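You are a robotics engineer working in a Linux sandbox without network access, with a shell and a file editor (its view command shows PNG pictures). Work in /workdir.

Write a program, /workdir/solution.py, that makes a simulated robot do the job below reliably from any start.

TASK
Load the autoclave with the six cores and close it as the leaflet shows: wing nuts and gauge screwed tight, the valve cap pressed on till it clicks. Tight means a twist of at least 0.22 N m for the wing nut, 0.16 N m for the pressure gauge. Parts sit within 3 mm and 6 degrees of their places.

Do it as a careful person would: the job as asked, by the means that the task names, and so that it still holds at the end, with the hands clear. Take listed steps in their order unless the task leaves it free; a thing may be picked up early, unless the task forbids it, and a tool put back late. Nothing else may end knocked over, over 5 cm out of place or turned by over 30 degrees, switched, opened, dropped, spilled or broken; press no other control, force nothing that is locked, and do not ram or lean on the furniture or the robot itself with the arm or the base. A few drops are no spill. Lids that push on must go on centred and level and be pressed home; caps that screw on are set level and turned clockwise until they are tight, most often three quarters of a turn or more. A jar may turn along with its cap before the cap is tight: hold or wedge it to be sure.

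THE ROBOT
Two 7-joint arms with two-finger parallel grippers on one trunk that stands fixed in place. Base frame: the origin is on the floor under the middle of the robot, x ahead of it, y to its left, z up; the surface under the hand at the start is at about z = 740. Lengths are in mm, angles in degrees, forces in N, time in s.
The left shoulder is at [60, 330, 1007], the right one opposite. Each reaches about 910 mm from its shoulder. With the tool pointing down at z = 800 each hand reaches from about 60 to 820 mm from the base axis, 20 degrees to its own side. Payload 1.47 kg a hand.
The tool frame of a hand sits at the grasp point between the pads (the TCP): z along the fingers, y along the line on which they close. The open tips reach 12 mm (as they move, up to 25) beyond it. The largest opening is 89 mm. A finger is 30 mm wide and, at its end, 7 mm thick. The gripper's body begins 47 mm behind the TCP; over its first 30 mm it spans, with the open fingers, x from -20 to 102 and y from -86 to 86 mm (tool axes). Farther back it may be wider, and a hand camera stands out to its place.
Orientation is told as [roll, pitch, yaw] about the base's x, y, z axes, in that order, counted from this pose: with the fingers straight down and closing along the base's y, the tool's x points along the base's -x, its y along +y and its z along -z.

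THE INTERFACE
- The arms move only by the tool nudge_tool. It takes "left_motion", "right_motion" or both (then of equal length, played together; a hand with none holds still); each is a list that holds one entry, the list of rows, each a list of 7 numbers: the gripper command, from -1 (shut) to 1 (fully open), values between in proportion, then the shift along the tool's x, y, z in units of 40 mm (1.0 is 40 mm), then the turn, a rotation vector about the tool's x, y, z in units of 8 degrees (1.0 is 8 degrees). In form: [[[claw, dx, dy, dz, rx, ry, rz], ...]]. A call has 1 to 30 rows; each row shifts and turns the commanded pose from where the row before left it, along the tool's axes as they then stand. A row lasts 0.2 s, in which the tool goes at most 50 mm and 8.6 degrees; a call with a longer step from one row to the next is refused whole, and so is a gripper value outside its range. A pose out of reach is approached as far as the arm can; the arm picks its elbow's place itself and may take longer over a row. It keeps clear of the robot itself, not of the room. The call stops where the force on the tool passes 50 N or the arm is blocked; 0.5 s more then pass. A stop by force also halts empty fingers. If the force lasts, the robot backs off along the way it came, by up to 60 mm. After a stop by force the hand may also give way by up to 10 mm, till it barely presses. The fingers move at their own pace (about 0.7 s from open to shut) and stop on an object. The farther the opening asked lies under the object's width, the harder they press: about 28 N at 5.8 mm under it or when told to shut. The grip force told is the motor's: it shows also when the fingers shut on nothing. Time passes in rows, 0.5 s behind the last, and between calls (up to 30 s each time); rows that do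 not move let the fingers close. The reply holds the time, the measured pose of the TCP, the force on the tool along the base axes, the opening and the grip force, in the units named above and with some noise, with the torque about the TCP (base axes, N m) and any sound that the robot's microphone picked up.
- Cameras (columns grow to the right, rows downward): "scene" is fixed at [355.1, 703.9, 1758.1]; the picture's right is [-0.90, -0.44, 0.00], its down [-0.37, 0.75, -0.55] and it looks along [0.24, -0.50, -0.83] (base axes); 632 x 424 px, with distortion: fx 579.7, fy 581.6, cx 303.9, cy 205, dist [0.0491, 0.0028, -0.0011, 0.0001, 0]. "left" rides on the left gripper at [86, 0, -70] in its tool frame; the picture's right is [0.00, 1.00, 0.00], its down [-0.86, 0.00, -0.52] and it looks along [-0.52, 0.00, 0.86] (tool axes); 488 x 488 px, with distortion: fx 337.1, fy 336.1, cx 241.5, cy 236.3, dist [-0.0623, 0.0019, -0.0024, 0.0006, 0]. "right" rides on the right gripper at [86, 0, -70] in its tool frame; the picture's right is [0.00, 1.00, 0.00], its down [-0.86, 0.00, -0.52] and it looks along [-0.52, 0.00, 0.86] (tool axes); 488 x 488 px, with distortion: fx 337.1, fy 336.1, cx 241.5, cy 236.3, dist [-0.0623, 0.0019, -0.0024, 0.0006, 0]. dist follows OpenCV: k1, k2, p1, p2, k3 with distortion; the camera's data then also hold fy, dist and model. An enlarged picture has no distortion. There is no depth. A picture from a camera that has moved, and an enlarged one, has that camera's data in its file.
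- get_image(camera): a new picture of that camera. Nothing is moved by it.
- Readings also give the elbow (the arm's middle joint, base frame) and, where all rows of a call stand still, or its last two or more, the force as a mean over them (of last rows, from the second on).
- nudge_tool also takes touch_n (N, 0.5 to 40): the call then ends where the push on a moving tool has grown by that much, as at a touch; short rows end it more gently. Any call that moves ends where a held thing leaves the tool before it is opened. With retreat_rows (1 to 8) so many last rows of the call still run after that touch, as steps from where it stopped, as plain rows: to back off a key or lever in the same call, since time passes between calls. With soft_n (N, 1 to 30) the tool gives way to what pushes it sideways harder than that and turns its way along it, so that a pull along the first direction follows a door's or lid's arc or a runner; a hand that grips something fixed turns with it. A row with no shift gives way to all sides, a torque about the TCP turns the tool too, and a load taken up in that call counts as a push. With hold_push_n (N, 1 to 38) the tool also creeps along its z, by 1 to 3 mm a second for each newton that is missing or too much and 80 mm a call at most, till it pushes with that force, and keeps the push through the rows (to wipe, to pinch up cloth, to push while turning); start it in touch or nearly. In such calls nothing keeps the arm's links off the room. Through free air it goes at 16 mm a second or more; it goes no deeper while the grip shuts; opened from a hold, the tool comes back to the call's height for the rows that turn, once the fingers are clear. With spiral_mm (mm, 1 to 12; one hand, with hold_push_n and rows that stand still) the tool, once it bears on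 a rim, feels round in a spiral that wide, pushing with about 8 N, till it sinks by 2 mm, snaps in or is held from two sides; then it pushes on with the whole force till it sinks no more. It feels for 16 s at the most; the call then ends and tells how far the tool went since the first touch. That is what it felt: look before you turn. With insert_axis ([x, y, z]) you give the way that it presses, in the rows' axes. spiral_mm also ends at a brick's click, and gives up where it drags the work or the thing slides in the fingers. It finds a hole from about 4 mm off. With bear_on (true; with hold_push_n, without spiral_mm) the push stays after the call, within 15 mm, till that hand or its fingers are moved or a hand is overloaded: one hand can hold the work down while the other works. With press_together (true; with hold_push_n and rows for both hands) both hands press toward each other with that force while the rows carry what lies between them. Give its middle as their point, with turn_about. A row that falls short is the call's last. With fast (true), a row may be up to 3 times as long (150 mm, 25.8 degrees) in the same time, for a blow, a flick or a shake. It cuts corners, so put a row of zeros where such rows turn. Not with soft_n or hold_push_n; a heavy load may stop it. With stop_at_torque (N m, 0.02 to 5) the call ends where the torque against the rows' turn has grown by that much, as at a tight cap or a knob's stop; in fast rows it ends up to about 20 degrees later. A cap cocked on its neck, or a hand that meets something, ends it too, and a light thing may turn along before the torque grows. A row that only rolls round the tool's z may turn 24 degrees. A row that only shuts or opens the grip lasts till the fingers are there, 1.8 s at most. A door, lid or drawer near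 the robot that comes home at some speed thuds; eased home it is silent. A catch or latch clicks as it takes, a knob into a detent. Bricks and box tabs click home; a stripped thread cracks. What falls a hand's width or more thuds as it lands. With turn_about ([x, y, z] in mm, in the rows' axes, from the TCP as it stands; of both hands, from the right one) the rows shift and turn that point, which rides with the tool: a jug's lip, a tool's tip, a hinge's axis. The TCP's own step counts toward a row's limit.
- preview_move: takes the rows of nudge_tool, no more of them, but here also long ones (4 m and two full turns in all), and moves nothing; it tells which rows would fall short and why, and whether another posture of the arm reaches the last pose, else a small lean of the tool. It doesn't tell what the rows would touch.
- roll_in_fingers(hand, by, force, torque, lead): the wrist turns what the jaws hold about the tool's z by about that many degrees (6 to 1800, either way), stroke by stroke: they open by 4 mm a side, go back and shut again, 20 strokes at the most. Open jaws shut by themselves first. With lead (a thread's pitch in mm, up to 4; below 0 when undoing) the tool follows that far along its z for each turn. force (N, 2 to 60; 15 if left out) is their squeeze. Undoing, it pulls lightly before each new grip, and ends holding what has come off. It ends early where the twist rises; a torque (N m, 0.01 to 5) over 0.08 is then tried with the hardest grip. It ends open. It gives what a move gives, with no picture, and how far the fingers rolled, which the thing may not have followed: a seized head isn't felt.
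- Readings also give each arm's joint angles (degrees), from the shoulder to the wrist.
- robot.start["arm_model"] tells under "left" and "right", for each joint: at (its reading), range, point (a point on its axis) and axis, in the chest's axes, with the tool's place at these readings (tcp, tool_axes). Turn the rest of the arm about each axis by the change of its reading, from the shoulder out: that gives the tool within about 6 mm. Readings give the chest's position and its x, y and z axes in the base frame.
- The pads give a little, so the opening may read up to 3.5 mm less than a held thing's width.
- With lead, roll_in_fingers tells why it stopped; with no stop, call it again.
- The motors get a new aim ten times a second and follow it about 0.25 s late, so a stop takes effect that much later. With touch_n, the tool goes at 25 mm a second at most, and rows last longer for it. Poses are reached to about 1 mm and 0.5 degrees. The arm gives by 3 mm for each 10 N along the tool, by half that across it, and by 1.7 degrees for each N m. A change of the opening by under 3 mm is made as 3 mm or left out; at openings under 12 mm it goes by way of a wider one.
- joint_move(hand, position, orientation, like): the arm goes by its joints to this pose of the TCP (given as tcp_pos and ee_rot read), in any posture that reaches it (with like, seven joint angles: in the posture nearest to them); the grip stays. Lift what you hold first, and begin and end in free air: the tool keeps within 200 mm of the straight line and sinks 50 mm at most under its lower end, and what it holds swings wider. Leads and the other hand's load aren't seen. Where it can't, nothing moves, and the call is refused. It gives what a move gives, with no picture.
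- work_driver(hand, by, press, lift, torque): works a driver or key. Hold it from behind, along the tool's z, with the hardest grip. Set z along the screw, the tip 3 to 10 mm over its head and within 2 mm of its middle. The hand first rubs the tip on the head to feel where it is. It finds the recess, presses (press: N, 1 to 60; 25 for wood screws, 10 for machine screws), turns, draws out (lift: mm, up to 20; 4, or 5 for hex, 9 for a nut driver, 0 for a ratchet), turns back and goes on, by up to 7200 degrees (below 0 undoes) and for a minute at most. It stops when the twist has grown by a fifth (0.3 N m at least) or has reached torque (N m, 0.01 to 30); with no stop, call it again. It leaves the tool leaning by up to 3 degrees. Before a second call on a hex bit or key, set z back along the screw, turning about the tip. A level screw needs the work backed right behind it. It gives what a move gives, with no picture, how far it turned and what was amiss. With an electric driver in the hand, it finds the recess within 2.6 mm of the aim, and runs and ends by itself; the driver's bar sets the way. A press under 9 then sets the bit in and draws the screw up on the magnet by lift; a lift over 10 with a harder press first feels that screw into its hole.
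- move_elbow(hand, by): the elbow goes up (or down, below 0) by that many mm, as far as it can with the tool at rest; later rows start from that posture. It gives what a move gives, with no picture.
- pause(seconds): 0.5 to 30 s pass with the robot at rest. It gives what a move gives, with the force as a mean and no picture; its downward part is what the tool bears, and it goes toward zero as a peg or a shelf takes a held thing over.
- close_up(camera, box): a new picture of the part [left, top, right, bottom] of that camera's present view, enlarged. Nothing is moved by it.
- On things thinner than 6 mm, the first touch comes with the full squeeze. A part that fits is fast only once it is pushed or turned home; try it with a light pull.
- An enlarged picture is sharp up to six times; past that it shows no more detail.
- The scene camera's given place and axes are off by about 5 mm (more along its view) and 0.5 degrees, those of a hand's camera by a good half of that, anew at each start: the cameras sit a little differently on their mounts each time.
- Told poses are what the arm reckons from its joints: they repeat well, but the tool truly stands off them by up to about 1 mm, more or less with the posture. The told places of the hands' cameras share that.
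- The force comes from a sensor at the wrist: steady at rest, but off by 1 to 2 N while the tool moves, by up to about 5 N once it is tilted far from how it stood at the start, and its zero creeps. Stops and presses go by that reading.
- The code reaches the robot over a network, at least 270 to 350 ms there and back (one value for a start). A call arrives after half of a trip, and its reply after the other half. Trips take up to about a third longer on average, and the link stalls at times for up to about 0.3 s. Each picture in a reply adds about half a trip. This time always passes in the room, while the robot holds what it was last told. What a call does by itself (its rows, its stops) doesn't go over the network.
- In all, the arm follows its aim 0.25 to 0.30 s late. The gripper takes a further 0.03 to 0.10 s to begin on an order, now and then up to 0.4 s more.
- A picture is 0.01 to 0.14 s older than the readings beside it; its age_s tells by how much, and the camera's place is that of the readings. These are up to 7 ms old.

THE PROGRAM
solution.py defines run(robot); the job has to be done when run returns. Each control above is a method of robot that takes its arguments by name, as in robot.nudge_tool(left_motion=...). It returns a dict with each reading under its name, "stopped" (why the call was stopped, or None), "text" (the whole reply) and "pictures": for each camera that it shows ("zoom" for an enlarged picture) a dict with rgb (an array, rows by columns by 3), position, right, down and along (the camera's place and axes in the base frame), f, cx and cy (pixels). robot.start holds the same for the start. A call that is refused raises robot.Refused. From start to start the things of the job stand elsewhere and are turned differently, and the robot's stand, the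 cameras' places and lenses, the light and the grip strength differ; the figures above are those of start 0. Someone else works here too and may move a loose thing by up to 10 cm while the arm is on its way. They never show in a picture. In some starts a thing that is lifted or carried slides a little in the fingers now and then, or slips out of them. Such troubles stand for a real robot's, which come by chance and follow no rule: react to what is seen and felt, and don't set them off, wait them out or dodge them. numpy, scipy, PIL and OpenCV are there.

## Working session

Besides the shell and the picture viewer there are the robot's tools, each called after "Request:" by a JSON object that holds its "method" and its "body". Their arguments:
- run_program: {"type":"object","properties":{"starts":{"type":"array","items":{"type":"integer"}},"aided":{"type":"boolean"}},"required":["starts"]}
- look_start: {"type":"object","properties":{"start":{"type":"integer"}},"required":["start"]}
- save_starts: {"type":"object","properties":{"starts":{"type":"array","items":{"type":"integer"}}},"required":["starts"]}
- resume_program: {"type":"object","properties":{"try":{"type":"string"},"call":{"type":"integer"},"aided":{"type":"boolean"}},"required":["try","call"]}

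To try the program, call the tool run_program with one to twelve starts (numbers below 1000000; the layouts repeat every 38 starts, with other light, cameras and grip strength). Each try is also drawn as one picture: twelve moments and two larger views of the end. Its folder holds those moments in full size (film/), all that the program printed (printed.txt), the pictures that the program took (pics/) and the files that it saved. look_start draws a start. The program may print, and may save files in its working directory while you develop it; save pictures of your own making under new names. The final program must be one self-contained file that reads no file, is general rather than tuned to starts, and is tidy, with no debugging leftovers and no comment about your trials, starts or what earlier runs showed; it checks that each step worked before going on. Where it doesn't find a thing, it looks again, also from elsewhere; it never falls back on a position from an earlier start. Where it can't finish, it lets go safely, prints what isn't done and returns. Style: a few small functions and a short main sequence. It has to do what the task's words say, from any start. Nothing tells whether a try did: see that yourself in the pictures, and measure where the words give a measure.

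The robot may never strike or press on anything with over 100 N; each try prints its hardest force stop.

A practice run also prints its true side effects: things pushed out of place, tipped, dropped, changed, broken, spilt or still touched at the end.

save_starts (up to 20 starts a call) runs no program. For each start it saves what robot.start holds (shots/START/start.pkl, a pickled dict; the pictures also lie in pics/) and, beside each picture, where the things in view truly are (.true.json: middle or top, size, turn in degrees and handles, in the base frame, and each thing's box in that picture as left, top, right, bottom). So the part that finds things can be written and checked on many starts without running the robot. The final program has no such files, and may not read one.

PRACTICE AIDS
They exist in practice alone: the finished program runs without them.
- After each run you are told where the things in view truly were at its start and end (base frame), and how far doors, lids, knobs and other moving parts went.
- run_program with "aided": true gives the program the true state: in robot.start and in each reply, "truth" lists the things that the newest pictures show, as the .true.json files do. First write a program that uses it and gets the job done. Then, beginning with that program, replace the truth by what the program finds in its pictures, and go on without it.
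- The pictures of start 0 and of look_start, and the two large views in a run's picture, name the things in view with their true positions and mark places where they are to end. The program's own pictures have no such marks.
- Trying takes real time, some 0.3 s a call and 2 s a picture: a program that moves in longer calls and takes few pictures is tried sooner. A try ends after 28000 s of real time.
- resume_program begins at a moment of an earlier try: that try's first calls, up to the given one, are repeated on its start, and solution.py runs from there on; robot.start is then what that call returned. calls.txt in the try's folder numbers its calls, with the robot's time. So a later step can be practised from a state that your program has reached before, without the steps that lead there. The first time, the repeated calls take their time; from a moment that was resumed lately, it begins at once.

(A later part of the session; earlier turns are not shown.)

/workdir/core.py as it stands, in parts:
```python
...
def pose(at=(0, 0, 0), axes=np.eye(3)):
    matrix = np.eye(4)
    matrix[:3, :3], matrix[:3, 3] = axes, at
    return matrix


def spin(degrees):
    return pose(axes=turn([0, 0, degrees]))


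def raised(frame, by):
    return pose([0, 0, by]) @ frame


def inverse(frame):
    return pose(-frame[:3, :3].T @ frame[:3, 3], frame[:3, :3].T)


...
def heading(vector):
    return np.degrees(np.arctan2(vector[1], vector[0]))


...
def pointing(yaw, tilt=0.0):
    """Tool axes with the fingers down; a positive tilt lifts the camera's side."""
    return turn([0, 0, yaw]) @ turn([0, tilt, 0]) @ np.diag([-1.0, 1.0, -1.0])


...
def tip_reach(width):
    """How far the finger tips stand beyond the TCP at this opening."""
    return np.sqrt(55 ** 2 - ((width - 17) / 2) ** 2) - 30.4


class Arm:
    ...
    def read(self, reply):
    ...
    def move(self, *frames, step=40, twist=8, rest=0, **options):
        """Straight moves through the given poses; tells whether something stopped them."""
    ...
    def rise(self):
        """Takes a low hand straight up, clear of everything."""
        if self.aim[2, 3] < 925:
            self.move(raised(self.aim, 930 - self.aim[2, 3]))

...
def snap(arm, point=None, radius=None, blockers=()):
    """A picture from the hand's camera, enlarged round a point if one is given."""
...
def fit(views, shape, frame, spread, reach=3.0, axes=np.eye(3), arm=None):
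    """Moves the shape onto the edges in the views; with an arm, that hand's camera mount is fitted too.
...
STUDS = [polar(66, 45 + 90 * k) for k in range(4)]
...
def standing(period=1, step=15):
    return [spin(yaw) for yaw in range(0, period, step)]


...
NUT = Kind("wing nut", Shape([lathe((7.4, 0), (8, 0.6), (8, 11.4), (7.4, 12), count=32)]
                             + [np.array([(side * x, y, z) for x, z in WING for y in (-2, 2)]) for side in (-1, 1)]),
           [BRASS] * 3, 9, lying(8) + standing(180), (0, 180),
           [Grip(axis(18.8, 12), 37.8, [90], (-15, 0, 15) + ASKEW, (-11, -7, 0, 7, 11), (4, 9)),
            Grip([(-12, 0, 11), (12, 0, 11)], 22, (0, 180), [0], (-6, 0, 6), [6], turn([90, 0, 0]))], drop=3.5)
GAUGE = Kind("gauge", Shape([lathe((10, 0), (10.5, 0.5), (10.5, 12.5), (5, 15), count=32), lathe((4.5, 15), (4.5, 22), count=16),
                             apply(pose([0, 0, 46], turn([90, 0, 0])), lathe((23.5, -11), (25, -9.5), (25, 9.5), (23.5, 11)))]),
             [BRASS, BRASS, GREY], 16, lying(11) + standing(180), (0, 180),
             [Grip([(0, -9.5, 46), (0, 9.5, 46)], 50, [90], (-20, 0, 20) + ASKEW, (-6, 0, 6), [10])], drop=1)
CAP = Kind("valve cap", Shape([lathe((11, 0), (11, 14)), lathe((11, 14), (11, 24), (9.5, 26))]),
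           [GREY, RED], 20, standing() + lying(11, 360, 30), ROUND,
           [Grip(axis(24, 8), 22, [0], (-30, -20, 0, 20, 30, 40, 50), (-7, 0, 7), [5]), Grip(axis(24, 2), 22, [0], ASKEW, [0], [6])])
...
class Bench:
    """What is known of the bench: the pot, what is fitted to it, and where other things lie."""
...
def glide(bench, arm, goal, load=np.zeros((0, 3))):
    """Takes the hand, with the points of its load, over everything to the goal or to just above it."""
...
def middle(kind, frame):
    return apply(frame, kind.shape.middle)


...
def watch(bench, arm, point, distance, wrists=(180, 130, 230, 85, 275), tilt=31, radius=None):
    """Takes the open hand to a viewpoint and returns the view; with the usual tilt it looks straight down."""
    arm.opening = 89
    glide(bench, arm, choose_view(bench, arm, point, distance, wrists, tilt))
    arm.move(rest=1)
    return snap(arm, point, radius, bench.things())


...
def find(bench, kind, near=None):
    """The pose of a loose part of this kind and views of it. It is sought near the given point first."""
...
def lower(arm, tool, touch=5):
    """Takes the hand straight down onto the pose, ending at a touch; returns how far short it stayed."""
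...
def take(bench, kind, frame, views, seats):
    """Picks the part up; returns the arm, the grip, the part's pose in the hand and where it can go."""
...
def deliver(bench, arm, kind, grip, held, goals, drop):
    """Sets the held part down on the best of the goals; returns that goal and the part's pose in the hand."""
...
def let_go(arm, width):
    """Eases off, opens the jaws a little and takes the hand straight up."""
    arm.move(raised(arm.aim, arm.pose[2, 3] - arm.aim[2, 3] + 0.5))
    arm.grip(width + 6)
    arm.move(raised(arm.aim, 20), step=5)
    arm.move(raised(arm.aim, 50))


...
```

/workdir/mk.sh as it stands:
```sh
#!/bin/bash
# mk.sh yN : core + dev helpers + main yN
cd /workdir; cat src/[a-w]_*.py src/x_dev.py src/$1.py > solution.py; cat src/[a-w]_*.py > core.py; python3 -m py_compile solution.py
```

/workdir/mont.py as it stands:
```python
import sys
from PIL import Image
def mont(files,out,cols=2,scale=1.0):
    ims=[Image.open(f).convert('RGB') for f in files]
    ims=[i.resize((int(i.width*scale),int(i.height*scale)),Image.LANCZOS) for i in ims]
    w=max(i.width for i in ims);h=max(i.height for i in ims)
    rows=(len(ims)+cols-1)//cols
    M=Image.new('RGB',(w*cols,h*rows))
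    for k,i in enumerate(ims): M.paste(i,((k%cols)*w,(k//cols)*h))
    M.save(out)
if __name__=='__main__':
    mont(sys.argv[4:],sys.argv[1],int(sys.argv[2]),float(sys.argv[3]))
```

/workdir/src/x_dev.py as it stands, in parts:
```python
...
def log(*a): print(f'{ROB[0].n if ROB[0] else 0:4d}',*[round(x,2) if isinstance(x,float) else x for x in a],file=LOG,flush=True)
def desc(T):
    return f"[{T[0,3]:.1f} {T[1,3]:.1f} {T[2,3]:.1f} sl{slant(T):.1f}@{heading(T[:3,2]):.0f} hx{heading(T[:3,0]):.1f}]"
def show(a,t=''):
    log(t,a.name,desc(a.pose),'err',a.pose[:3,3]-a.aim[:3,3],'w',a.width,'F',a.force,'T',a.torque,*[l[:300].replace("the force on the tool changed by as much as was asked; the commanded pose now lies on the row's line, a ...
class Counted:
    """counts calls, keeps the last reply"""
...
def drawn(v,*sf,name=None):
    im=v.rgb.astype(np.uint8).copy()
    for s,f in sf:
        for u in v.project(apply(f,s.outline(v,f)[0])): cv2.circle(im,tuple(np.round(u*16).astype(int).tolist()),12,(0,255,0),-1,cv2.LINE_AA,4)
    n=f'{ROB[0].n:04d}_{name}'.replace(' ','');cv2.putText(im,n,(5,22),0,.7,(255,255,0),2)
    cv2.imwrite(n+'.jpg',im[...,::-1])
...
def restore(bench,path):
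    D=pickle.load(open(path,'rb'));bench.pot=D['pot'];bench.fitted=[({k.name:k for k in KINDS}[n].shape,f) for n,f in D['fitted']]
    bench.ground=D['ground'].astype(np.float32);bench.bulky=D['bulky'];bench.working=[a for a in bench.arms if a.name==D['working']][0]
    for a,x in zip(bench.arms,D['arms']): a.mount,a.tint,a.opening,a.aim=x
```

```bash
cd /workdir/runs/024_start0 && cut -c1-260 log.txt | head -60
```

```text
   1 psi 230 left [329.7 480.2 1020.0 sl179.9@-15 hx29.9] err [-170.44  467.36  123.89] w 0.0 F [-0.16 -0.12 -0.11] T [-0.01 -0.01  0.01] clock: 54.1
   2 turn0 total 140 left [329.7 480.1 1020.1 sl179.7@-110 hx-110.2] err [-170.44  467.26  123.99] w 0.0 F [-0.42  0.18 -0.19] T [ 0.03 -0.09  0.01] clock: 57.8
   3 open left [329.6 480.0 1019.8 sl179.7@-110 hx-110.1] err [-170.54  467.16  123.69] w 48.1 F [-0.35  0.   -0.15] T [ 0.01 -0.05  0.01] clock: 59.2
   5 nut [500.1 12.8 865.8 sl0.0@0 hx-35.8] 0.0
   7 shut left [329.7 480.2 1019.7 sl179.9@-155 hx69.6] err [-170.44  467.36  123.91] w 0.0 F [-0.2   0.01 -0.23] T [ 0.01 -0.02  0.01] clock: 64.8
   8 turn1 total 320 left [329.7 480.0 1019.7 sl179.9@-65 hx-110.1] err [-170.44  467.16  123.91] w 0.0 F [-0.05  0.05 -0.06] T [ 0.04 -0.01  0.01] clock: 69.2
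   9 open left [329.8 480.1 1019.7 sl179.9@-65 hx-110.0] err [-170.34  467.26  123.91] w 48.3 F [-0.1  -0.12 -0.16] T [0.02 0.   0.01] clock: 70.6
  11 nut [500.1 12.8 865.8 sl0.0@0 hx-35.8] 0.0
  13 shut left [330.2 479.8 1019.6 sl180.0@0 hx69.9] err [-169.94  466.96  123.81] w 0.0 F [-0.15 -0.2  -0.2 ] T [ 0.03 -0.04  0.01] clock: 76.2
  14 turn2 total 500 left [330.2 479.9 1020.0 sl179.8@-83 hx-110.0] err [-169.94  467.06  124.21] w 0.0 F [-0.21  0.08 -0.28] T [-0.03 -0.08  0.01] clock: 80.6
  15 open left [330.1 479.9 1019.8 sl179.8@-83 hx-110.0] err [-170.04  467.06  124.01] w 48.1 F [-0.19  0.03 -0.27] T [-0.01 -0.06  0.01] clock: 82.0
  17 nut [500.1 12.8 865.8 sl0.0@0 hx-35.8] 0.0
  19 shut left [330.0 480.2 1020.2 sl179.8@-174 hx69.7] err [-170.14  467.36  124.41] w 0.0 F [-0.09  0.   -0.22] T [-0.01 -0.02  0.01] clock: 87.5
  20 turn3 total 680 left [329.7 480.2 1020.1 sl179.8@-20 hx-109.9] err [-170.44  467.36  124.31] w 0.0 F [-0.04  0.06 -0.28] T [0.   0.   0.01] clock: 92.0
  21 open left [329.8 480.1 1019.8 sl179.8@-20 hx-110.4] err [-170.34  467.26  124.01] w 48.1 F [-0.13  0.05 -0.19] T [-0.02  0.    0.  ] clock: 93.4
  23 nut [500.1 12.8 865.8 sl0.0@0 hx-35.8] 0.0
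  25 shut left [329.9 479.9 1019.7 sl179.9@-155 hx69.7] err [-170.24  467.06  123.91] w 0.0 F [-0.22  0.2  -0.27] T [ 0.   -0.03  0.01] clock: 98.9
  26 turn4 total 860 left [329.6 480.1 1019.8 sl179.9@-65 hx-110.3] err [-170.54  467.26  124.01] w 0.0 F [ 0.02  0.04 -0.17] T [-0.04  0.    0.01] clock: 103.3
  27 open left [329.6 480.1 1019.7 sl179.9@-65 hx-110.3] err [-170.54  467.26  123.91] w 47.7 F [ 0.02  0.05 -0.14] T [-0.04  0.01  0.01] clock: 105.0
  29 nut [500.1 12.8 865.8 sl0.0@0 hx-35.8] 0.0
  31 shut left [329.9 480.1 1019.6 sl179.9@160 hx69.9] err [-170.24  467.26  123.81] w 0.0 F [-0.07  0.02 -0.42] T [-0.03  0.02  0.01] clock: 110.5
  32 turn5 total 1040 left [330.0 479.9 1019.9 sl179.9@-110 hx-110.2] err [-170.14  467.06  124.11] w 0.0 F [ 0.11  0.11 -0.41] T [0.01 0.03 0.02] clock: 114.9
  33 open left [329.9 479.9 1019.8 sl179.9@-110 hx-110.1] err [-170.24  467.06  124.01] w 47.7 F [ 0.12  0.12 -0.35] T [-0.04  0.02  0.01] clock: 116.3
  35 nut [500.1 12.8 865.8 sl0.0@0 hx-35.8] 0.0
  37 shut left [330.0 479.9 1019.7 sl179.9@-155 hx69.6] err [-170.14  467.06  123.91] w 0.0 F [-0.05  0.   -0.2 ] T [ 0.02 -0.02  0.01] clock: 121.9
  38 turn6 total 1220 left [329.7 480.2 1019.8 sl180.0@0 hx-110.2] err [-170.44  467.36  124.01] w 0.0 F [ 0.2   0.04 -0.29] T [0.01 0.03 0.01] clock: 126.3
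  39 open left [329.6 480.2 1019.7 sl179.9@-20 hx-110.2] err [-170.54  467.36  123.91] w 47.7 F [ 0.23 -0.01 -0.3 ] T [-0.01  0.06  0.01] clock: 127.7
  41 nut [500.1 12.8 865.8 sl0.0@0 hx-35.8] 0.0
  43 shut left [329.9 480.0 1019.3 sl179.9@70 hx69.9] err [-170.24  467.16  123.51] w 0.0 F [ 0.04  0.15 -0.2 ] T [-0.02 -0.01  0.01] clock: 133.2
  44 turn7 total 1400 left [329.9 479.4 1019.4 sl179.9@-65 hx-110.1] err [-170.24  466.56  123.61] w 0.0 F [ 0.06  0.05 -0.24] T [-0.03 -0.01  0.01] clock: 137.7
  45 open left [329.9 479.4 1019.3 sl179.9@-110 hx-110.0] err [-170.24  466.56  123.51] w 47.7 F [ 0.06  0.   -0.27] T [-0.02  0.    0.  ] clock: 139.1
  47 nut [500.1 12.8 865.8 sl0.0@0 hx-35.8] 0.0
  49 shut left [329.8 480.0 1020.1 sl179.8@-137 hx69.7] err [-170.34  467.16  124.31] w 0.0 F [ 0.07 -0.07 -0.36] T [0.   0.01 0.  ] clock: 144.6
  50 turn8 total 1580 left [330.0 480.4 1019.5 sl179.9@-20 hx-110.3] err [-170.14  467.56  123.71] w 0.0 F [ 0.14  0.05 -0.26] T [-0.03  0.03  0.01] clock: 149.1
  51 open left [329.9 480.3 1019.4 sl180.0@0 hx-110.2] err [-170.24  467.46  123.61] w 47.7 F [ 0.16  0.2  -0.26] T [-0.04  0.01  0.01] clock: 150.5
  53 nut [500.1 12.8 865.8 sl0.0@0 hx-35.8] 0.0
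  55 shut left [329.7 480.0 1019.3 sl179.9@160 hx69.8] err [-170.44  467.16  123.51] w 0.0 F [ 0.07  0.24 -0.36] T [-0.07  0.    0.01] clock: 156.0
  56 turn9 total 1760 left [329.9 479.9 1019.5 sl179.8@-84 hx-110.1] err [-170.24  467.06  123.71] w 0.0 F [ 0.08  0.14 -0.32] T [-0.02  0.02  0.  ] clock: 160.4
  57 open left [329.9 479.9 1019.4 sl179.8@-84 hx-110.1] err [-170.24  467.06  123.61] w 47.7 F [ 0.15  0.11 -0.28] T [-0.05  0.05  0.  ] clock: 161.8
  59 nut [500.1 12.8 865.8 sl0.0@0 hx-35.8] 0.0
  61 shut left [330.1 479.7 1019.9 sl179.8@-174 hx69.7] err [-170.04  466.86  124.11] w 0.0 F [ 0.19 -0.04 -0.26] T [-0.03  0.05  0.01] clock: 167.4
  62 turn10 total 1940 left [330.2 480.5 1019.3 sl179.9@-20 hx-110.2] err [-169.94  467.66  123.51] w 0.0 F [-0.09  0.17 -0.32] T [-0.01  0.03  0.01] clock: 171.8
  63 open left [330.1 480.3 1019.3 sl179.9@-20 hx-110.2] err [-170.04  467.46  123.51] w 47.7 F [-0.06  0.12 -0.24] T [-0.02 -0.02  0.01] clock: 173.2
  65 nut [500.1 12.8 865.8 sl0.0@0 hx-35.8] 0.0
  67 shut left [330.1 480.4 1019.3 sl179.8@-110 hx69.8] err [-170.04  467.56  123.51] w 0.0 F [ 0.1   0.17 -0.26] T [-0.04 -0.01  0.01] clock: 178.8
  68 turn11 total 2120 left [329.9 480.2 1019.7 sl180.0@0 hx-110.0] err [-170.24  467.36  123.91] w 0.0 F [-0.07  0.4  -0.1 ] T [-0.05 -0.01  0.  ] clock: 183.2
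  69 open left [329.9 480.1 1019.5 sl180.0@0 hx-110.0] err [-170.24  467.26  123.71] w 48.1 F [-0.06  0.43 -0.11] T [-0.07  0.    0.  ] clock: 184.6
  71 nut [500.1 12.8 865.8 sl0.0@0 hx-35.8] 0.0
  73 shut left [330.2 480.3 1019.6 sl179.9@-110 hx69.7] err [-169.94  467.46  123.81] w 0.0 F [ 0.13  0.4  -0.22] T [-0.06  0.01  0.  ] clock: 190.2
  74 rest left [330.2 480.3 1019.6 sl179.9@-110 hx69.7] err [-169.94  467.46  123.81] w 0.0 F [ 0.11  0.41 -0.21] T [-0.05 -0.01  0.  ] clock: 191.8
  75 more 267.0 left [330.2 480.2 1019.7 sl179.9@-113 hx66.9] err [-169.94  467.36  123.91] w 0.0 F [ 0.11  0.37 -0.25] T [-0.05  0.    0.  ] clock: 193.8
  76 more 264.0 left [330.2 480.3 1019.7 sl179.9@-116 hx63.9] err [-169.94  467.46  123.91] w 0.0 F [-0.03  0.48 -0.41] T [-0.09  0.    0.01] clock: 195.8
  77 more 261.0 left [330.2 480.0 1019.8 sl180.0@0 hx60.8] err [-169.94  467.16  124.01] w 0.0 F [ 0.11  0.36 -0.19] T [-0.06  0.03  0.01] clock: 197.9
  78 more 258.0 left [330.2 480.1 1019.8 sl180.0@0 hx58.0] err [-169.94  467.26  124.01] w 0.0 F [ 0.19  0.45 -0.26] T [-0.11  0.02  0.01] clock: 199.9
  79 more 255.0 left [330.0 480.1 1019.9 sl180.0@0 hx55.0] err [-170.14  467.26  124.11] w 0.0 F [ 0.07  0.39 -0.31] T [-0.04 -0.01  0.01] clock: 201.7
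  80 more 252.0 left [330.0 480.0 1019.9 sl180.0@0 hx52.1] err [-170.14  467.16  124.11] w 0.0 F [ 0.12  0.41 -0.23] T [-0.07  0.01  0.  ] clock: 203.9
  81 more 249.0 left [329.9 480.1 1020.0 sl180.0@0 hx49.0] err [-170.24  467.26  124.21] w 0.0 F [ 0.08  0.19 -0.34] T [-0.03  0.03  0.  ] clock: 205.9
  82 more 246.0 left [329.9 480.0 1020.0 sl180.0@0 hx45.9] err [-170.24  467.16  124.21] w 0.0 F [ 0.02  0.24 -0.4 ] T [-0.01  0.04  0.01] clock: 207.9
  83 more 243.0 left [330.0 479.9 1020.0 sl180.0@0 hx42.9] err [-170.14  467.06  124.21] w 0.0 F [ 0.14  0.22 -0.28] T [-0.03 -0.01  0.01] clock: 209.9
  84 more 240.0 left [329.9 479.9 1020.0 sl180.0@0 hx39.9] err [-170.24  467.06  124.21] w 0.0 F [-0.1   0.32 -0.27] T [-0.07  0.    0.02] clock: 212.0
```

```bash
cd /workdir && cat > src/y4.py <<'EOF'


def psi(a,F=None):
    F=a.aim if F is None else F
    return (heading(F[:3,1])-90-heading(F[:3,3]-a.shoulder))%360
def strokes(bench,arm,kind,now,goal,line,width,depth,opening,more):
    F=min([pose([*goal[:2,3],now[2,3]])@spin(heading(now[:3,0])+y)@pose([0,0,line],pointing(90))@pose([0,0,depth-tip_reach(width)]) for y in (0,180)],key=lambda F:abs(psi(arm,F)-220))
    up=F[2,3]-now[2,3]
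    arm.opening=opening;glide(bench,arm,F);lower(arm,F);show(arm,'down');arm.grip(0);show(arm,'shut')
    total=0
    for k in range(12):
        amount=psi(arm)-90;p0=psi(arm)
        st=arm.move(*[arm.aim@spin(amount*f) for f in (.5,1)],twist=12,stop_at_torque=0.12,rest=2);total+=p0-psi(arm);show(arm,f'turn{k} total {total:.0f}')
        if st: break
        arm.grip(opening)
        arm.move(*[arm.aim@spin(-90*f) for f in (1,2)],twist=23.5,rest=1)
        f=fit([snap(arm,middle(kind,now),kind.shape.radius+12)],kind.shape,pose([*goal[:2,3],now[2,3]])@spin(heading(arm.aim[:3,1])),(.01,.01,2,.1,.1,5),3);log(kind.name,desc(f[0]),f[1]);now=f[0]
        arm.move(raised(arm.aim,now[2,3]+up-arm.aim[2,3]))
        arm.grip(0);log('w',arm.width,arm.force,arm.torque)
    arm.move(rest=4);show(arm,'rest')
    for k in range(more):
        if psi(arm)<40:break
        arm.move(arm.aim@spin(3),twist=1.5,rest=3);log(f'more {psi(arm):.1f} {psi(arm,arm.pose):.1f}',arm.width,arm.force,arm.torque,arm.stopped)
    arm.grip(opening);show(arm,'open');v=snap(arm,middle(kind,now),kind.shape.radius+12)
    now,sh=fit([v],kind.shape,pose([*goal[:2,3],now[2,3]])@spin(heading(arm.aim[:3,1])),(.01,.01,2,.1,.1,20),5);log('end',desc(now),sh);drawn(v,(kind.shape,now),name='end')
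    arm.rise();bench.fitted.append((kind.shape,inverse(bench.pot)@now))
def seat(bench,kind,at,near):
    seats=bench.pot@pose(at)@np.array(standing(360))
    for _ in range(3):
        frame,views=find(bench,kind,near)
        arm,grip,held,goals=take(bench,kind,frame,views,seats)
        goal,held=deliver(bench,arm,kind,grip,held,goals,20 if goals is seats else 3);now=arm.pose@held;near=middle(kind,now)
        let_go(arm,grip.width)
        if goals is seats: return arm,now,goal
def run(robot):
    robot=Counted(robot);bench=Bench(robot);restore(bench,'/workdir/runs/022_start0/bench296.pkl')
    arm,now,goal=seat(bench,NUT,STUDS[2]+[0,0,19],np.array([557,-106,748.]))
    strokes(bench,arm,NUT,now,goal,15.4,38,9,48,14)
    arm,now,goal=seat(bench,GAUGE,[0,0,40],np.array([610,-101,751.]))
    strokes(bench,arm,GAUGE,now,goal,46,50,10,64,14)
EOF
./mk.sh y4
```

```text
(no output)
```

Request:
{"method": "resume_program", "body": {"try": "022_start0", "call": 296}}

```text
start 0: the program ran to its end; ended at 882 s after 201 calls; force stops 0; side effects: none; picture: runs/025_start0/film.png
truly, at the start (base frame, mm): lower carrier middle [702.0, 234.0, 779.0], turned 91.0 degrees; core shelf middle [563.0, 230.0, 754.0], turned -80.0 degrees; concrete core middle [428.0, 194.0, 752.0], turned -5.0 degrees; concrete core middle [394.0, 127.0, 752.0], turned 60.0 degrees; concrete core middle [764.0, 63.0, 752.0], turned -125.0 degrees; concrete core middle [496.0, 324.0, 752.0], turned 135.0 degrees; concrete core middle [356.0, 270.0, 752.0], turned 90.0 degrees; concrete core middle [487.0, 398.0, 752.0], turned -171.0 degrees; red seal middle [672.0, 415.0, 744.0], turned -92.0 degrees; autoclave lid middle [734.0, -139.0, 760.0], turned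 88.0 degrees; thick washer middle [435.0, -113.0, 757.0], turned -98.0 degrees; thick washer middle [428.0, -163.0, 757.0], turned -98.0 degrees; thick washer middle [421.0, -212.0, 757.0], turned -98.0 degrees; thick washer middle [413.0, -262.0, 757.0], turned -98.0 degrees; wing nut middle [382.0, 57.0, 748.0], turned 174.0 degrees; wing nut middle [426.0, -48.0, 748.0], turned 67.0 degrees
truly, at the end (base frame, mm): lower carrier middle [702.0, 234.0, 779.0], turned 91.0 degrees; core shelf middle [563.0, 230.0, 754.0], turned -80.0 degrees; concrete core middle [428.0, 194.0, 752.0], turned -5.0 degrees; concrete core middle [394.0, 127.0, 752.0], turned 60.0 degrees; concrete core middle [764.0, 63.0, 752.0], turned -125.0 degrees; concrete core middle [496.0, 324.0, 752.0], turned 135.0 degrees; concrete core middle [356.0, 270.0, 752.0], turned 90.0 degrees; concrete core middle [487.0, 398.0, 752.0], turned -171.0 degrees; red seal middle [548.0, 60.0, 844.0], turned 133.0 degrees; autoclave lid middle [548.0, 60.0, 868.0], turned -91.0 degrees; thick washer middle [594.0, 14.0, 856.0], turned 28.0 degrees; thick washer middle [502.0, 107.0, 856.0], turned -86.0 degrees; thick washer middle [595.0, 107.0, 856.0], turned -74.0 degrees; thick washer middle [502.0, 14.0, 856.0], turned -85.0 degrees; wing nut middle [382.0, 57.0, 748.0], turned 174.0 degrees; wing nut middle [426.0, -48.0, 748.0], turned 67.0 degrees
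```

```bash
cd /workdir/runs/025_start0 && sed -e 's/ left \[/ [/; s/ right \[/ [/; s/clock: [0-9.]*//' log.txt | cut -c1-215 | grep -v " w 38.0 \[" | tail -n +8; rm -f ../../v/a.png;  python3 ../../mont.py ../../v/a.png 4 0.5 *end.jpg *gauge.jpg
```

```text
  20   pot [546.5 59.7 840.1 sl0.2@-16 hx0.1] 0.87
  22   set: rise -3.0 short 10.1 part [500.4 13.2 866.3 sl0.2@37 hx-74.8] goal [500.0 12.9 859.2 sl0.2@-16 hx-74.9] [479.5 8.0 888.7 sl136.8@15 hx-165.8] err [0.38 0.38 0.  ] w 38.0 F [ 0.7  0.5 -0.4] T [-0.05 -0.12
  29 down [500.0 13.2 896.3 sl179.9@-165 hx15.2] err [ 0.02  0.29 -0.03] w 48.1 F [ 0.5  0.3 -0.8] T [-0.06  0.05  0.03] 
  30 shut [500.0 13.3 896.7 sl179.9@-165 hx15.2] err [0.02 0.39 0.37] w 38.0 F [ 0.26  0.47 -0.49] T [-0.06  0.04  0.04] 
  31 turn0 total 141 [501.9 14.5 896.4 sl179.8@81 hx-125.7] err [1.92 1.59 0.07] w 38.0 F [ 1.83  3.05 -0.47] T [-0.03 -0.07  0.05] 
  34 wing nut [500.0 12.9 864.9 sl0.0@-32 hx-30.0] 0.26
  37 turn1 total 321 [502.1 14.9 894.5 sl179.9@99 hx-125.8] err [ 2.12  1.99 -0.37] w 37.6 F [ 3.33  2.55 -0.53] T [-0.1   0.01  0.03] 
  40 wing nut [500.0 12.9 864.1 sl0.0@89 hx-27.2] 0.24
  43 turn2 total 501 [502.1 15.1 894.3 sl179.9@100 hx-125.5] err [2.12 2.19 0.19] w 38.0 F [ 4.25  2.09 -0.33] T [-0.08 -0.12  0.04] 
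  46 wing nut [500.0 12.9 863.5 sl0.0@-117 hx-29.5] 0.25
  49 turn3 total 681 [502.1 14.7 893.7 sl179.9@100 hx-125.4] err [2.12 1.79 0.21] w 37.6 F [4.66 2.5  0.01] T [-0.06 -0.13  0.06] 
  52 wing nut [500.0 12.9 863.3 sl0.0@38 hx-29.8] 0.25
  54 w 37.6 [ 1.94 -0.85 -0.68] [-0.11  0.01  0.01]
  55 turn4 total 861 [502.0 14.6 893.2 sl179.6@54 hx-125.7] err [ 2.02  1.69 -0.05] w 37.6 F [ 4.    2.97 -0.38] T [-0.09 -0.03  0.04] 
  58 wing nut [500.0 12.9 862.2 sl0.0@-123 hx-28.8] 0.27
  60 w 37.6 [ 2.04 -1.38 -0.67] [-0.03  0.04  0.04]
  61 turn5 total 1041 [502.2 14.7 892.0 sl179.8@81 hx-125.6] err [ 2.22  1.79 -0.23] w 37.6 F [ 3.23  3.41 -0.46] T [-0.01 -0.11  0.05] 
  64 wing nut [500.0 12.9 861.7 sl0.0@-156 hx-29.1] 0.3
  66 w 37.6 [ 1.93 -0.52 -0.13] [-0.06  0.04  0.01]
  67 turn6 total 1221 [501.9 14.5 891.8 sl179.7@73 hx-125.8] err [1.92 1.59 0.09] w 37.6 F [ 3.58  3.37 -0.31] T [ 0.01 -0.13  0.06] 
  70 wing nut [500.0 12.9 860.8 sl0.0@-70 hx-28.3] 0.27
  72 w 37.6 [ 1.91 -0.73 -0.51] [-0.11  0.04  0.01]
  73 turn7 total 1401 [501.8 14.4 890.3 sl179.8@81 hx-125.7] err [ 1.82  1.49 -0.46] w 37.6 F [ 4.17  2.08 -0.41] T [-0.06 -0.11  0.05] 
  76 wing nut [500.0 12.9 860.2 sl0.0@28 hx-28.9] 0.29
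  78 w 37.6 [ 2.64 -0.88 -0.46] [-0.07  0.07  0.02]
  79 turn8 total 1581 [502.1 14.5 890.0 sl179.8@54 hx-125.8] err [ 2.12  1.59 -0.24] w 37.6 F [ 2.42  3.39 -0.33] T [-0.08  0.06  0.06] 
  82 wing nut [500.0 12.9 859.9 sl0.0@-119 hx-28.6] 0.28
  84 w 37.6 [ 2.27 -1.52 -0.35] [-0.05  0.12  0.04]
  85 turn9 total 1761 [501.9 14.8 889.4 sl179.9@54 hx-126.0] err [ 1.92  1.89 -0.52] w 37.6 F [ 3.96  3.15 -0.42] T [-0.03 -0.1   0.05] 
  88 wing nut [500.0 12.9 860.4 sl0.0@125 hx-26.8] 0.23
  91 turn10 total 1941 [502.0 14.9 889.9 sl179.8@81 hx-125.6] err [ 2.02  1.99 -0.45] w 38.0 F [ 4.09  2.24 -0.33] T [-0.03  0.04  0.08] 
  94 wing nut [500.0 12.9 859.9 sl0.0@72 hx-27.1] 0.22
  97 turn11 total 2121 [501.9 14.7 890.0 sl179.7@54 hx-125.7] err [1.92 1.79 0.08] w 38.0 F [3.69 2.72 0.08] T [-0.09 -0.01  0.07] 
 100 wing nut [500.0 12.9 859.2 sl0.0@68 hx-27.4] 0.22
 103 rest [500.3 12.3 889.3 sl179.8@-126 hx54.4] err [ 0.32 -0.61  0.11] w 38.0 F [ 2.51 -1.95 -0.55] T [-0.08  0.1   0.04] 
 104 more 267.0 267.4 38.0 [ 2.43 -1.86 -0.4 ] [-0.12  0.07  0.06] None
 105 more 264.0 264.2 38.0 [ 2.39 -2.2  -0.28] [-0.07  0.09  0.06] None
 106 more 261.0 261.2 38.0 [ 2.17 -2.63 -0.47] [-0.06  0.06  0.06] None
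 107 more 258.0 258.1 38.0 [ 0.58  0.21 -0.32] [-0.08  0.02  0.06] None
 108 more 255.0 255.2 38.0 [ 0.24  0.5  -0.22] [-0.04  0.03  0.07] None
 109 more 252.0 252.4 38.0 [ 0.48  0.52 -0.39] [-0.05  0.03  0.05] None
 110 more 249.0 249.4 38.0 [ 0.1   0.16 -0.3 ] [-0.05  0.07  0.07] None
 111 more 246.0 246.4 38.0 [ 0.16  0.24 -0.3 ] [-0.1   0.05  0.06] None
 112 more 243.0 243.3 38.0 [ 0.26  0.56 -0.37] [-0.05  0.08  0.05] None
 113 more 240.0 240.1 38.0 [ 0.4   0.49 -0.3 ] [-0.07  0.05  0.08] None
 114 more 237.0 237.3 38.0 [ 0.35  0.51 -0.35] [-0.07  0.09  0.07] None
 115 more 234.0 234.1 38.0 [ 0.24  0.56 -0.44] [-0.05  0.02  0.07] None
 116 more 231.0 231.0 38.0 [ 0.39  0.59 -0.45] [-0.05  0.03  0.06] None
 117 more 228.0 227.9 38.0 [ 0.25  0.63 -0.44] [-0.07  0.08  0.07] None
 118 open [499.6 13.4 889.1 sl179.7@-168 hx12.2] err [-0.38  0.49 -0.09] w 47.7 F [ 0.33  0.42 -0.47] T [-0.06  0.02  0.04] 
 119 end [500.0 12.9 858.5 sl0.0@89 hx-73.5] 0.29
 124 inspect gauge [ 610. -101.  751.] score 0.82 [616.2 -67.7 751.0 sl90.0@-105 hx-15.0]
 127   fit [614.4 -66.6 751.4 sl89.8@-101 hx-10.6] 0.81
 127 plan gauge right cost 1.39 of 29 direct tool [605.6 -113.7 768.2 sl145.2@79 hx79.4] in part [0.0 -16.6 48.0 sl125.0@90 hx-90.0]
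 130   hover [614.8 -67.2 751.0 sl90.0@-102 hx-11.5] 0.71
 133   down [604.7 -113.1 768.9 sl145.2@80 hx79.4] err [-0.66  1.12  1.22] w 61.5 F [-1.2 -0.3  0.5] T [ 0.02 -0.13 -0.08] 
 134   shut [604.9 -113.2 769.1 sl145.2@79 hx79.5] err [-0.46  1.02  1.42] w 50.0 F [-1.31 -0.55  1.85] T [ 0.03 -0.1  -0.08] 
 138   in hand [28.3 0.7 41.8 sl125.0@-180 hx-89.9] -> [29.1 3.1 40.7 sl120.9@-175 hx-83.3] 0.63
 139   pot [547.5 59.5 840.7 sl0.2@-21 hx0.1] 0.82
 142   in hand [29.1 3.1 40.7 sl120.9@-175 hx-83.3] -> [29.4 3.0 40.5 sl120.7@-175 hx-83.1] 0.63
 143   pot [547.6 59.5 841.0 sl0.2@-15 hx0.0] 0.75
 146   set: rise -3.0 short 11.4 part [547.9 60.5 889.6 sl0.2@-139 hx-105.1] goal [547.7 59.5 881.0 sl0.2@-15 hx-105.0] [528.3 63.6 935.6 sl120.6@-11 hx178.2] err [-0.09  1.    0.  ] w 49.6 F [-1.4 -0.7  0.8] T [0.0
 152 down [547.4 60.1 947.7 sl179.8@-15 hx165.1] err [-0.31  0.59  0.06] w 64.0 F [-0.99 -0.33  0.11] T [ 0.03 -0.12  0.01] 
 153 shut [547.3 59.5 947.9 sl179.9@-60 hx165.1] err [-0.41 -0.01  0.26] w 53.1 F [-0.89 -1.87  0.6 ] T [ 0.02 -0.14  0.04] 
 154 turn0 total 216 [548.4 58.4 946.9 sl179.7@-33 hx-51.7] err [ 0.69 -1.11 -0.74] w 53.1 F [ 0.78 -2.77  0.09] T [ 0.01 -0.17  0.04] 
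 157 gauge [547.7 59.5 885.6 sl0.0@-13 hx52.3] 0.35
 159 w 53.1 [-1.56 -1.04  0.37] [ 0.11 -0.16  0.02]
 160 turn1 total 396 [548.7 58.1 943.5 sl179.7@-52 hx-51.7] err [ 0.99 -1.41 -0.21] w 53.1 F [ 1.28 -1.44  0.35] T [ 0.04 -0.24  0.04] 
 163 gauge [547.7 59.5 883.7 sl0.1@155 hx57.0] 0.51
 165 w 53.1 [-1.21 -0.27  1.52] [ 0.03 -0.13  0.01]
 166 turn2 total 576 [548.1 58.2 941.8 sl179.7@38 hx-51.5] err [ 0.39 -1.31  0.06] w 53.1 F [-0.99 -3.3   0.54] T [ 0.11 -0.24  0.04] 
 169 gauge [547.7 59.5 882.4 sl0.0@33 hx50.8] 0.4
 171 w 53.1 [-1.06 -0.83  0.6 ] [ 0.1  -0.12  0.02]
 172 turn3 total 756 [548.1 59.0 940.4 sl179.8@-78 hx-51.9] err [ 0.39 -0.51 -0.04] w 53.1 F [-0.36 -3.27  0.63] T [ 0.03 -0.21  0.05] 
 175 gauge [547.7 59.5 882.0 sl0.1@130 hx57.0] 0.51
 177 w 53.1 [-0.99 -0.63  0.57] [ 0.11 -0.13  0.02]
 178 turn4 total 936 [547.9 58.7 940.0 sl179.8@-78 hx-51.6] err [ 0.19 -0.81 -0.1 ] w 53.1 F [-0.9  -3.5   0.35] T [ 0.07 -0.22  0.04] 
 181 gauge [547.7 59.5 880.9 sl0.0@-167 hx51.3] 0.36
 183 w 53.1 [-1.35 -0.72  0.36] [ 0.1  -0.14  0.  ]
 184 turn5 total 1064 [548.3 59.5 938.9 sl179.8@-25 hx1.4] err [0. 0. 0.] w 53.1 F [-0.1  0.   0.3] T [ 0.06 -0.15 -0.18]  stopped in row 13 (right hand): the torque grew by the amount asked; the commanded pose is n
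 185 rest [548.4 59.5 938.9 sl179.8@-25 hx1.5] err [0.1 0.  0. ] w 53.1 F [-0.53  0.24  0.37] T [ 0.02 -0.14 -0.17] 
 186 more 139.8 140.6 53.1 [-1.2  -0.62  0.17] [ 0.12 -0.2   0.22] None
 187 more 136.8 137.7 53.1 [-1.08 -0.6   0.19] [ 0.09 -0.19  0.23] None
 188 more 133.8 134.4 53.1 [-0.56 -1.04  0.05] [ 0.08 -0.13  0.28] None
 189 more 130.8 131.7 53.1 [-0.9  -0.69  0.18] [ 0.03 -0.19  0.28] None
 190 more 127.8 128.7 53.1 [-1.04 -0.21  0.6 ] [ 0.02 -0.16  0.27] None
 191 more 124.8 126.4 53.1 [-1.24 -0.62  0.06] [ 0.05 -0.2   0.68] None
 192 more 121.8 123.1 53.1 [-0.76 -0.49  0.14] [ 0.07 -0.13  0.56] None
 193 more 118.8 119.9 53.1 [-1.17 -0.33  0.25] [ 0.07 -0.17  0.5 ] None
 194 more 115.8 117.0 52.7 [-1.02  1.92  0.11] [ 0.08 -0.12  0.45] None
 195 more 112.8 113.9 52.5 [-1.52  2.18  0.2 ] [ 0.07 -0.15  0.33] None
 196 more 109.8 110.6 52.1 [-1.39  2.31  0.21] [ 0.08 -0.1   0.22] None
 197 more 106.8 107.4 51.2 [-0.57  3.1   0.12] [ 0.08 -0.19  0.16] None
 198 more 103.8 104.3 50.4 [-1.43  2.31  0.25] [ 0.06 -0.17  0.07] None
 199 more 100.8 101.1 49.1 [-0.63  2.82  0.13] [ 0.23 -0.29  0.03] None
 200 open [548.0 59.0 939.0 sl179.6@16 hx-40.3] err [-0.3 -0.5  0.1] w 64.5 F [-1.19  0.39  0.08] T [ 0.07 -0.18  0.01] 
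 201 end [547.7 59.5 880.3 sl0.0@-75 hx-136.6] 0.22
```

View /workdir/v/a.png

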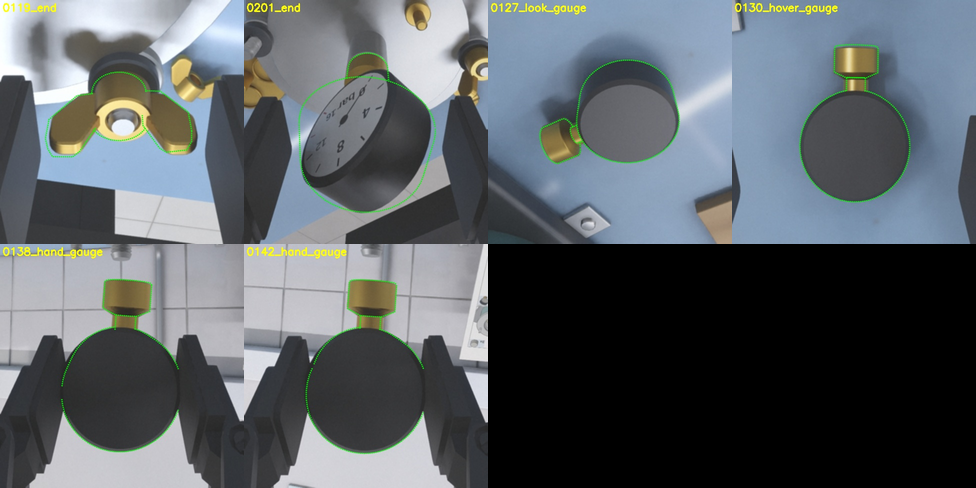

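```bash
cd /workdir && python3 - <<'EOF'
s=open('src/y4.py').read()
a=s.index('def strokes');b=s.index('def seat');c=s.index('def run')
new='''def strokes(bench,arm,kind,now,goal,tips,width,opening,pitch,fast,more):
    F=min([pose([*goal[:2,3],now[2,3]+tips+tip_reach(width)],pointing(heading(now[:3,0])+y)) for y in (0,180)],key=lambda F:abs(psi(arm,F)-220))
    arm.opening=opening;glide(bench,arm,F);lower(arm,F);show(arm,'down');arm.grip(0);show(arm,'shut')
    total=0;st=False
    for k in range(16):
        while psi(arm)>91 and not st:
            amount=psi(arm)-90 if total<fast else min(44,psi(arm)-90);p0=psi(arm)
            st=arm.move(*[raised(arm.aim@spin(amount*f),-pitch*amount*f/360) for f in (.5,1)],twist=12 if total<fast else 1.5,stop_at_torque=0.2);total+=p0-psi(arm)
            if total>fast or k<2: show(arm,f'turn{k} total {total:.0f}')
        if st: break
        arm.grip(opening)
        arm.move(*[arm.aim@spin(-90*f) for f in (1,2)],twist=23.5,rest=1)
        arm.grip(0)
    arm.move(rest=4);show(arm,'rest')
    for k in range(more):
        if psi(arm)<40:break
        arm.move(arm.aim@spin(1.5),twist=1.5,rest=3);log(f'more {psi(arm):.1f} {psi(arm,arm.pose):.1f}',arm.width,arm.force,arm.torque,arm.stopped)
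    arm.grip(opening);show(arm,'open');v=snap(arm,middle(kind,now),kind.shape.radius+12)
    now,sh=fit([v],kind.shape,goal@spin(heading(arm.aim[:3,0])-heading(goal[:3,0])),(1,1,2,.1,.1,20),5);log('end',desc(now),sh);drawn(v,(kind.shape,now),name='end')
    arm.rise();bench.fitted.append((kind.shape,inverse(bench.pot)@now))
'''
run='''def run(robot):
    robot=Counted(robot);bench=Bench(robot);restore(bench,'/workdir/runs/022_start0/bench296.pkl')
    arm,now,goal=seat(bench,NUT,STUDS[2]+[0,0,19],np.array([557,-106,748.]))
    strokes(bench,arm,NUT,now,goal,15.5,4,48,1.25,1800,14)
    arm,now,goal=seat(bench,GAUGE,[0,0,40],np.array([610,-101,751.]))
    strokes(bench,arm,GAUGE,now,goal,40,22,64,3,800,6)
    kind=CAP;seats=bench.pot@pose([0,-36,19])@np.array(standing(360))
    frame,views=find(bench,kind,np.array([694,85,753.]))
    arm,grip,held,goals=take(bench,kind,frame,views,seats)
    goal,held=deliver(bench,arm,kind,grip,held,goals,20)
    for k in range(8):
        arm.move(raised(arm.aim,-2),step=1,touch_n=10,rest=3);show(arm,f'press {desc(arm.pose@held)}')
        if arm.force[2]>35: break
    drawn(snap(arm,middle(kind,arm.pose@held),35),(kind.shape,arm.pose@held),name='pressed')
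    let_go(arm,22)
    V=[watch(bench,arm,middle(kind,goal),180,(w,),t,60) for w,t in ((120,-20),(240,-20))]
    now,sh=fit(V,kind.shape,goal,(2,2,3,3,3,8),4);log('after',desc(now),sh)
    for i,v in enumerate(V): drawn(v,(kind.shape,now),name=f'after{i}')
'''
open('src/y5.py','w').write(s[:a]+new+s[b:c]+run)
EOF
./mk.sh y5
```

```text
(no output)
```

Request:
{"method": "resume_program", "body": {"try": "022_start0", "call": 296}}

```text
start 0: the program ran to its end; ended at 900 s after 191 calls; force stops 0; side effects: none; picture: runs/026_start0/film.png
truly, at the start (base frame, mm): lower carrier middle [702.0, 234.0, 779.0], turned 91.0 degrees; core shelf middle [563.0, 230.0, 754.0], turned -80.0 degrees; concrete core middle [428.0, 194.0, 752.0], turned -5.0 degrees; concrete core middle [394.0, 127.0, 752.0], turned 60.0 degrees; concrete core middle [764.0, 63.0, 752.0], turned -125.0 degrees; concrete core middle [496.0, 324.0, 752.0], turned 135.0 degrees; concrete core middle [356.0, 270.0, 752.0], turned 90.0 degrees; concrete core middle [487.0, 398.0, 752.0], turned -171.0 degrees; red seal middle [672.0, 415.0, 744.0], turned -92.0 degrees; autoclave lid middle [734.0, -139.0, 760.0], turned 88.0 degrees; thick washer middle [435.0, -113.0, 757.0], turned -98.0 degrees; thick washer middle [428.0, -163.0, 757.0], turned -98.0 degrees; thick washer middle [421.0, -212.0, 757.0], turned -98.0 degrees; thick washer middle [413.0, -262.0, 757.0], turned -98.0 degrees; wing nut middle [382.0, 57.0, 748.0], turned 174.0 degrees; wing nut middle [426.0, -48.0, 748.0], turned 67.0 degrees
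truly, at the end (base frame, mm): lower carrier middle [702.0, 234.0, 779.0], turned 91.0 degrees; core shelf middle [563.0, 230.0, 754.0], turned -80.0 degrees; concrete core middle [428.0, 194.0, 752.0], turned -5.0 degrees; concrete core middle [394.0, 127.0, 752.0], turned 60.0 degrees; concrete core middle [764.0, 63.0, 752.0], turned -125.0 degrees; concrete core middle [496.0, 324.0, 752.0], turned 135.0 degrees; concrete core middle [356.0, 270.0, 752.0], turned 90.0 degrees; concrete core middle [487.0, 398.0, 752.0], turned -171.0 degrees; red seal middle [548.0, 60.0, 844.0], turned 133.0 degrees; autoclave lid middle [548.0, 60.0, 868.0], turned -91.0 degrees; thick washer middle [594.0, 13.0, 856.0], turned 29.0 degrees; thick washer middle [502.0, 107.0, 856.0], turned -86.0 degrees; thick washer middle [595.0, 106.0, 856.0], turned -73.0 degrees; thick washer middle [501.0, 14.0, 856.0], turned -85.0 degrees; wing nut middle [426.0, -48.0, 748.0], turned 67.0 degrees; wing nut middle [505.0, -378.0, 748.0], turned -30.0 degrees
```

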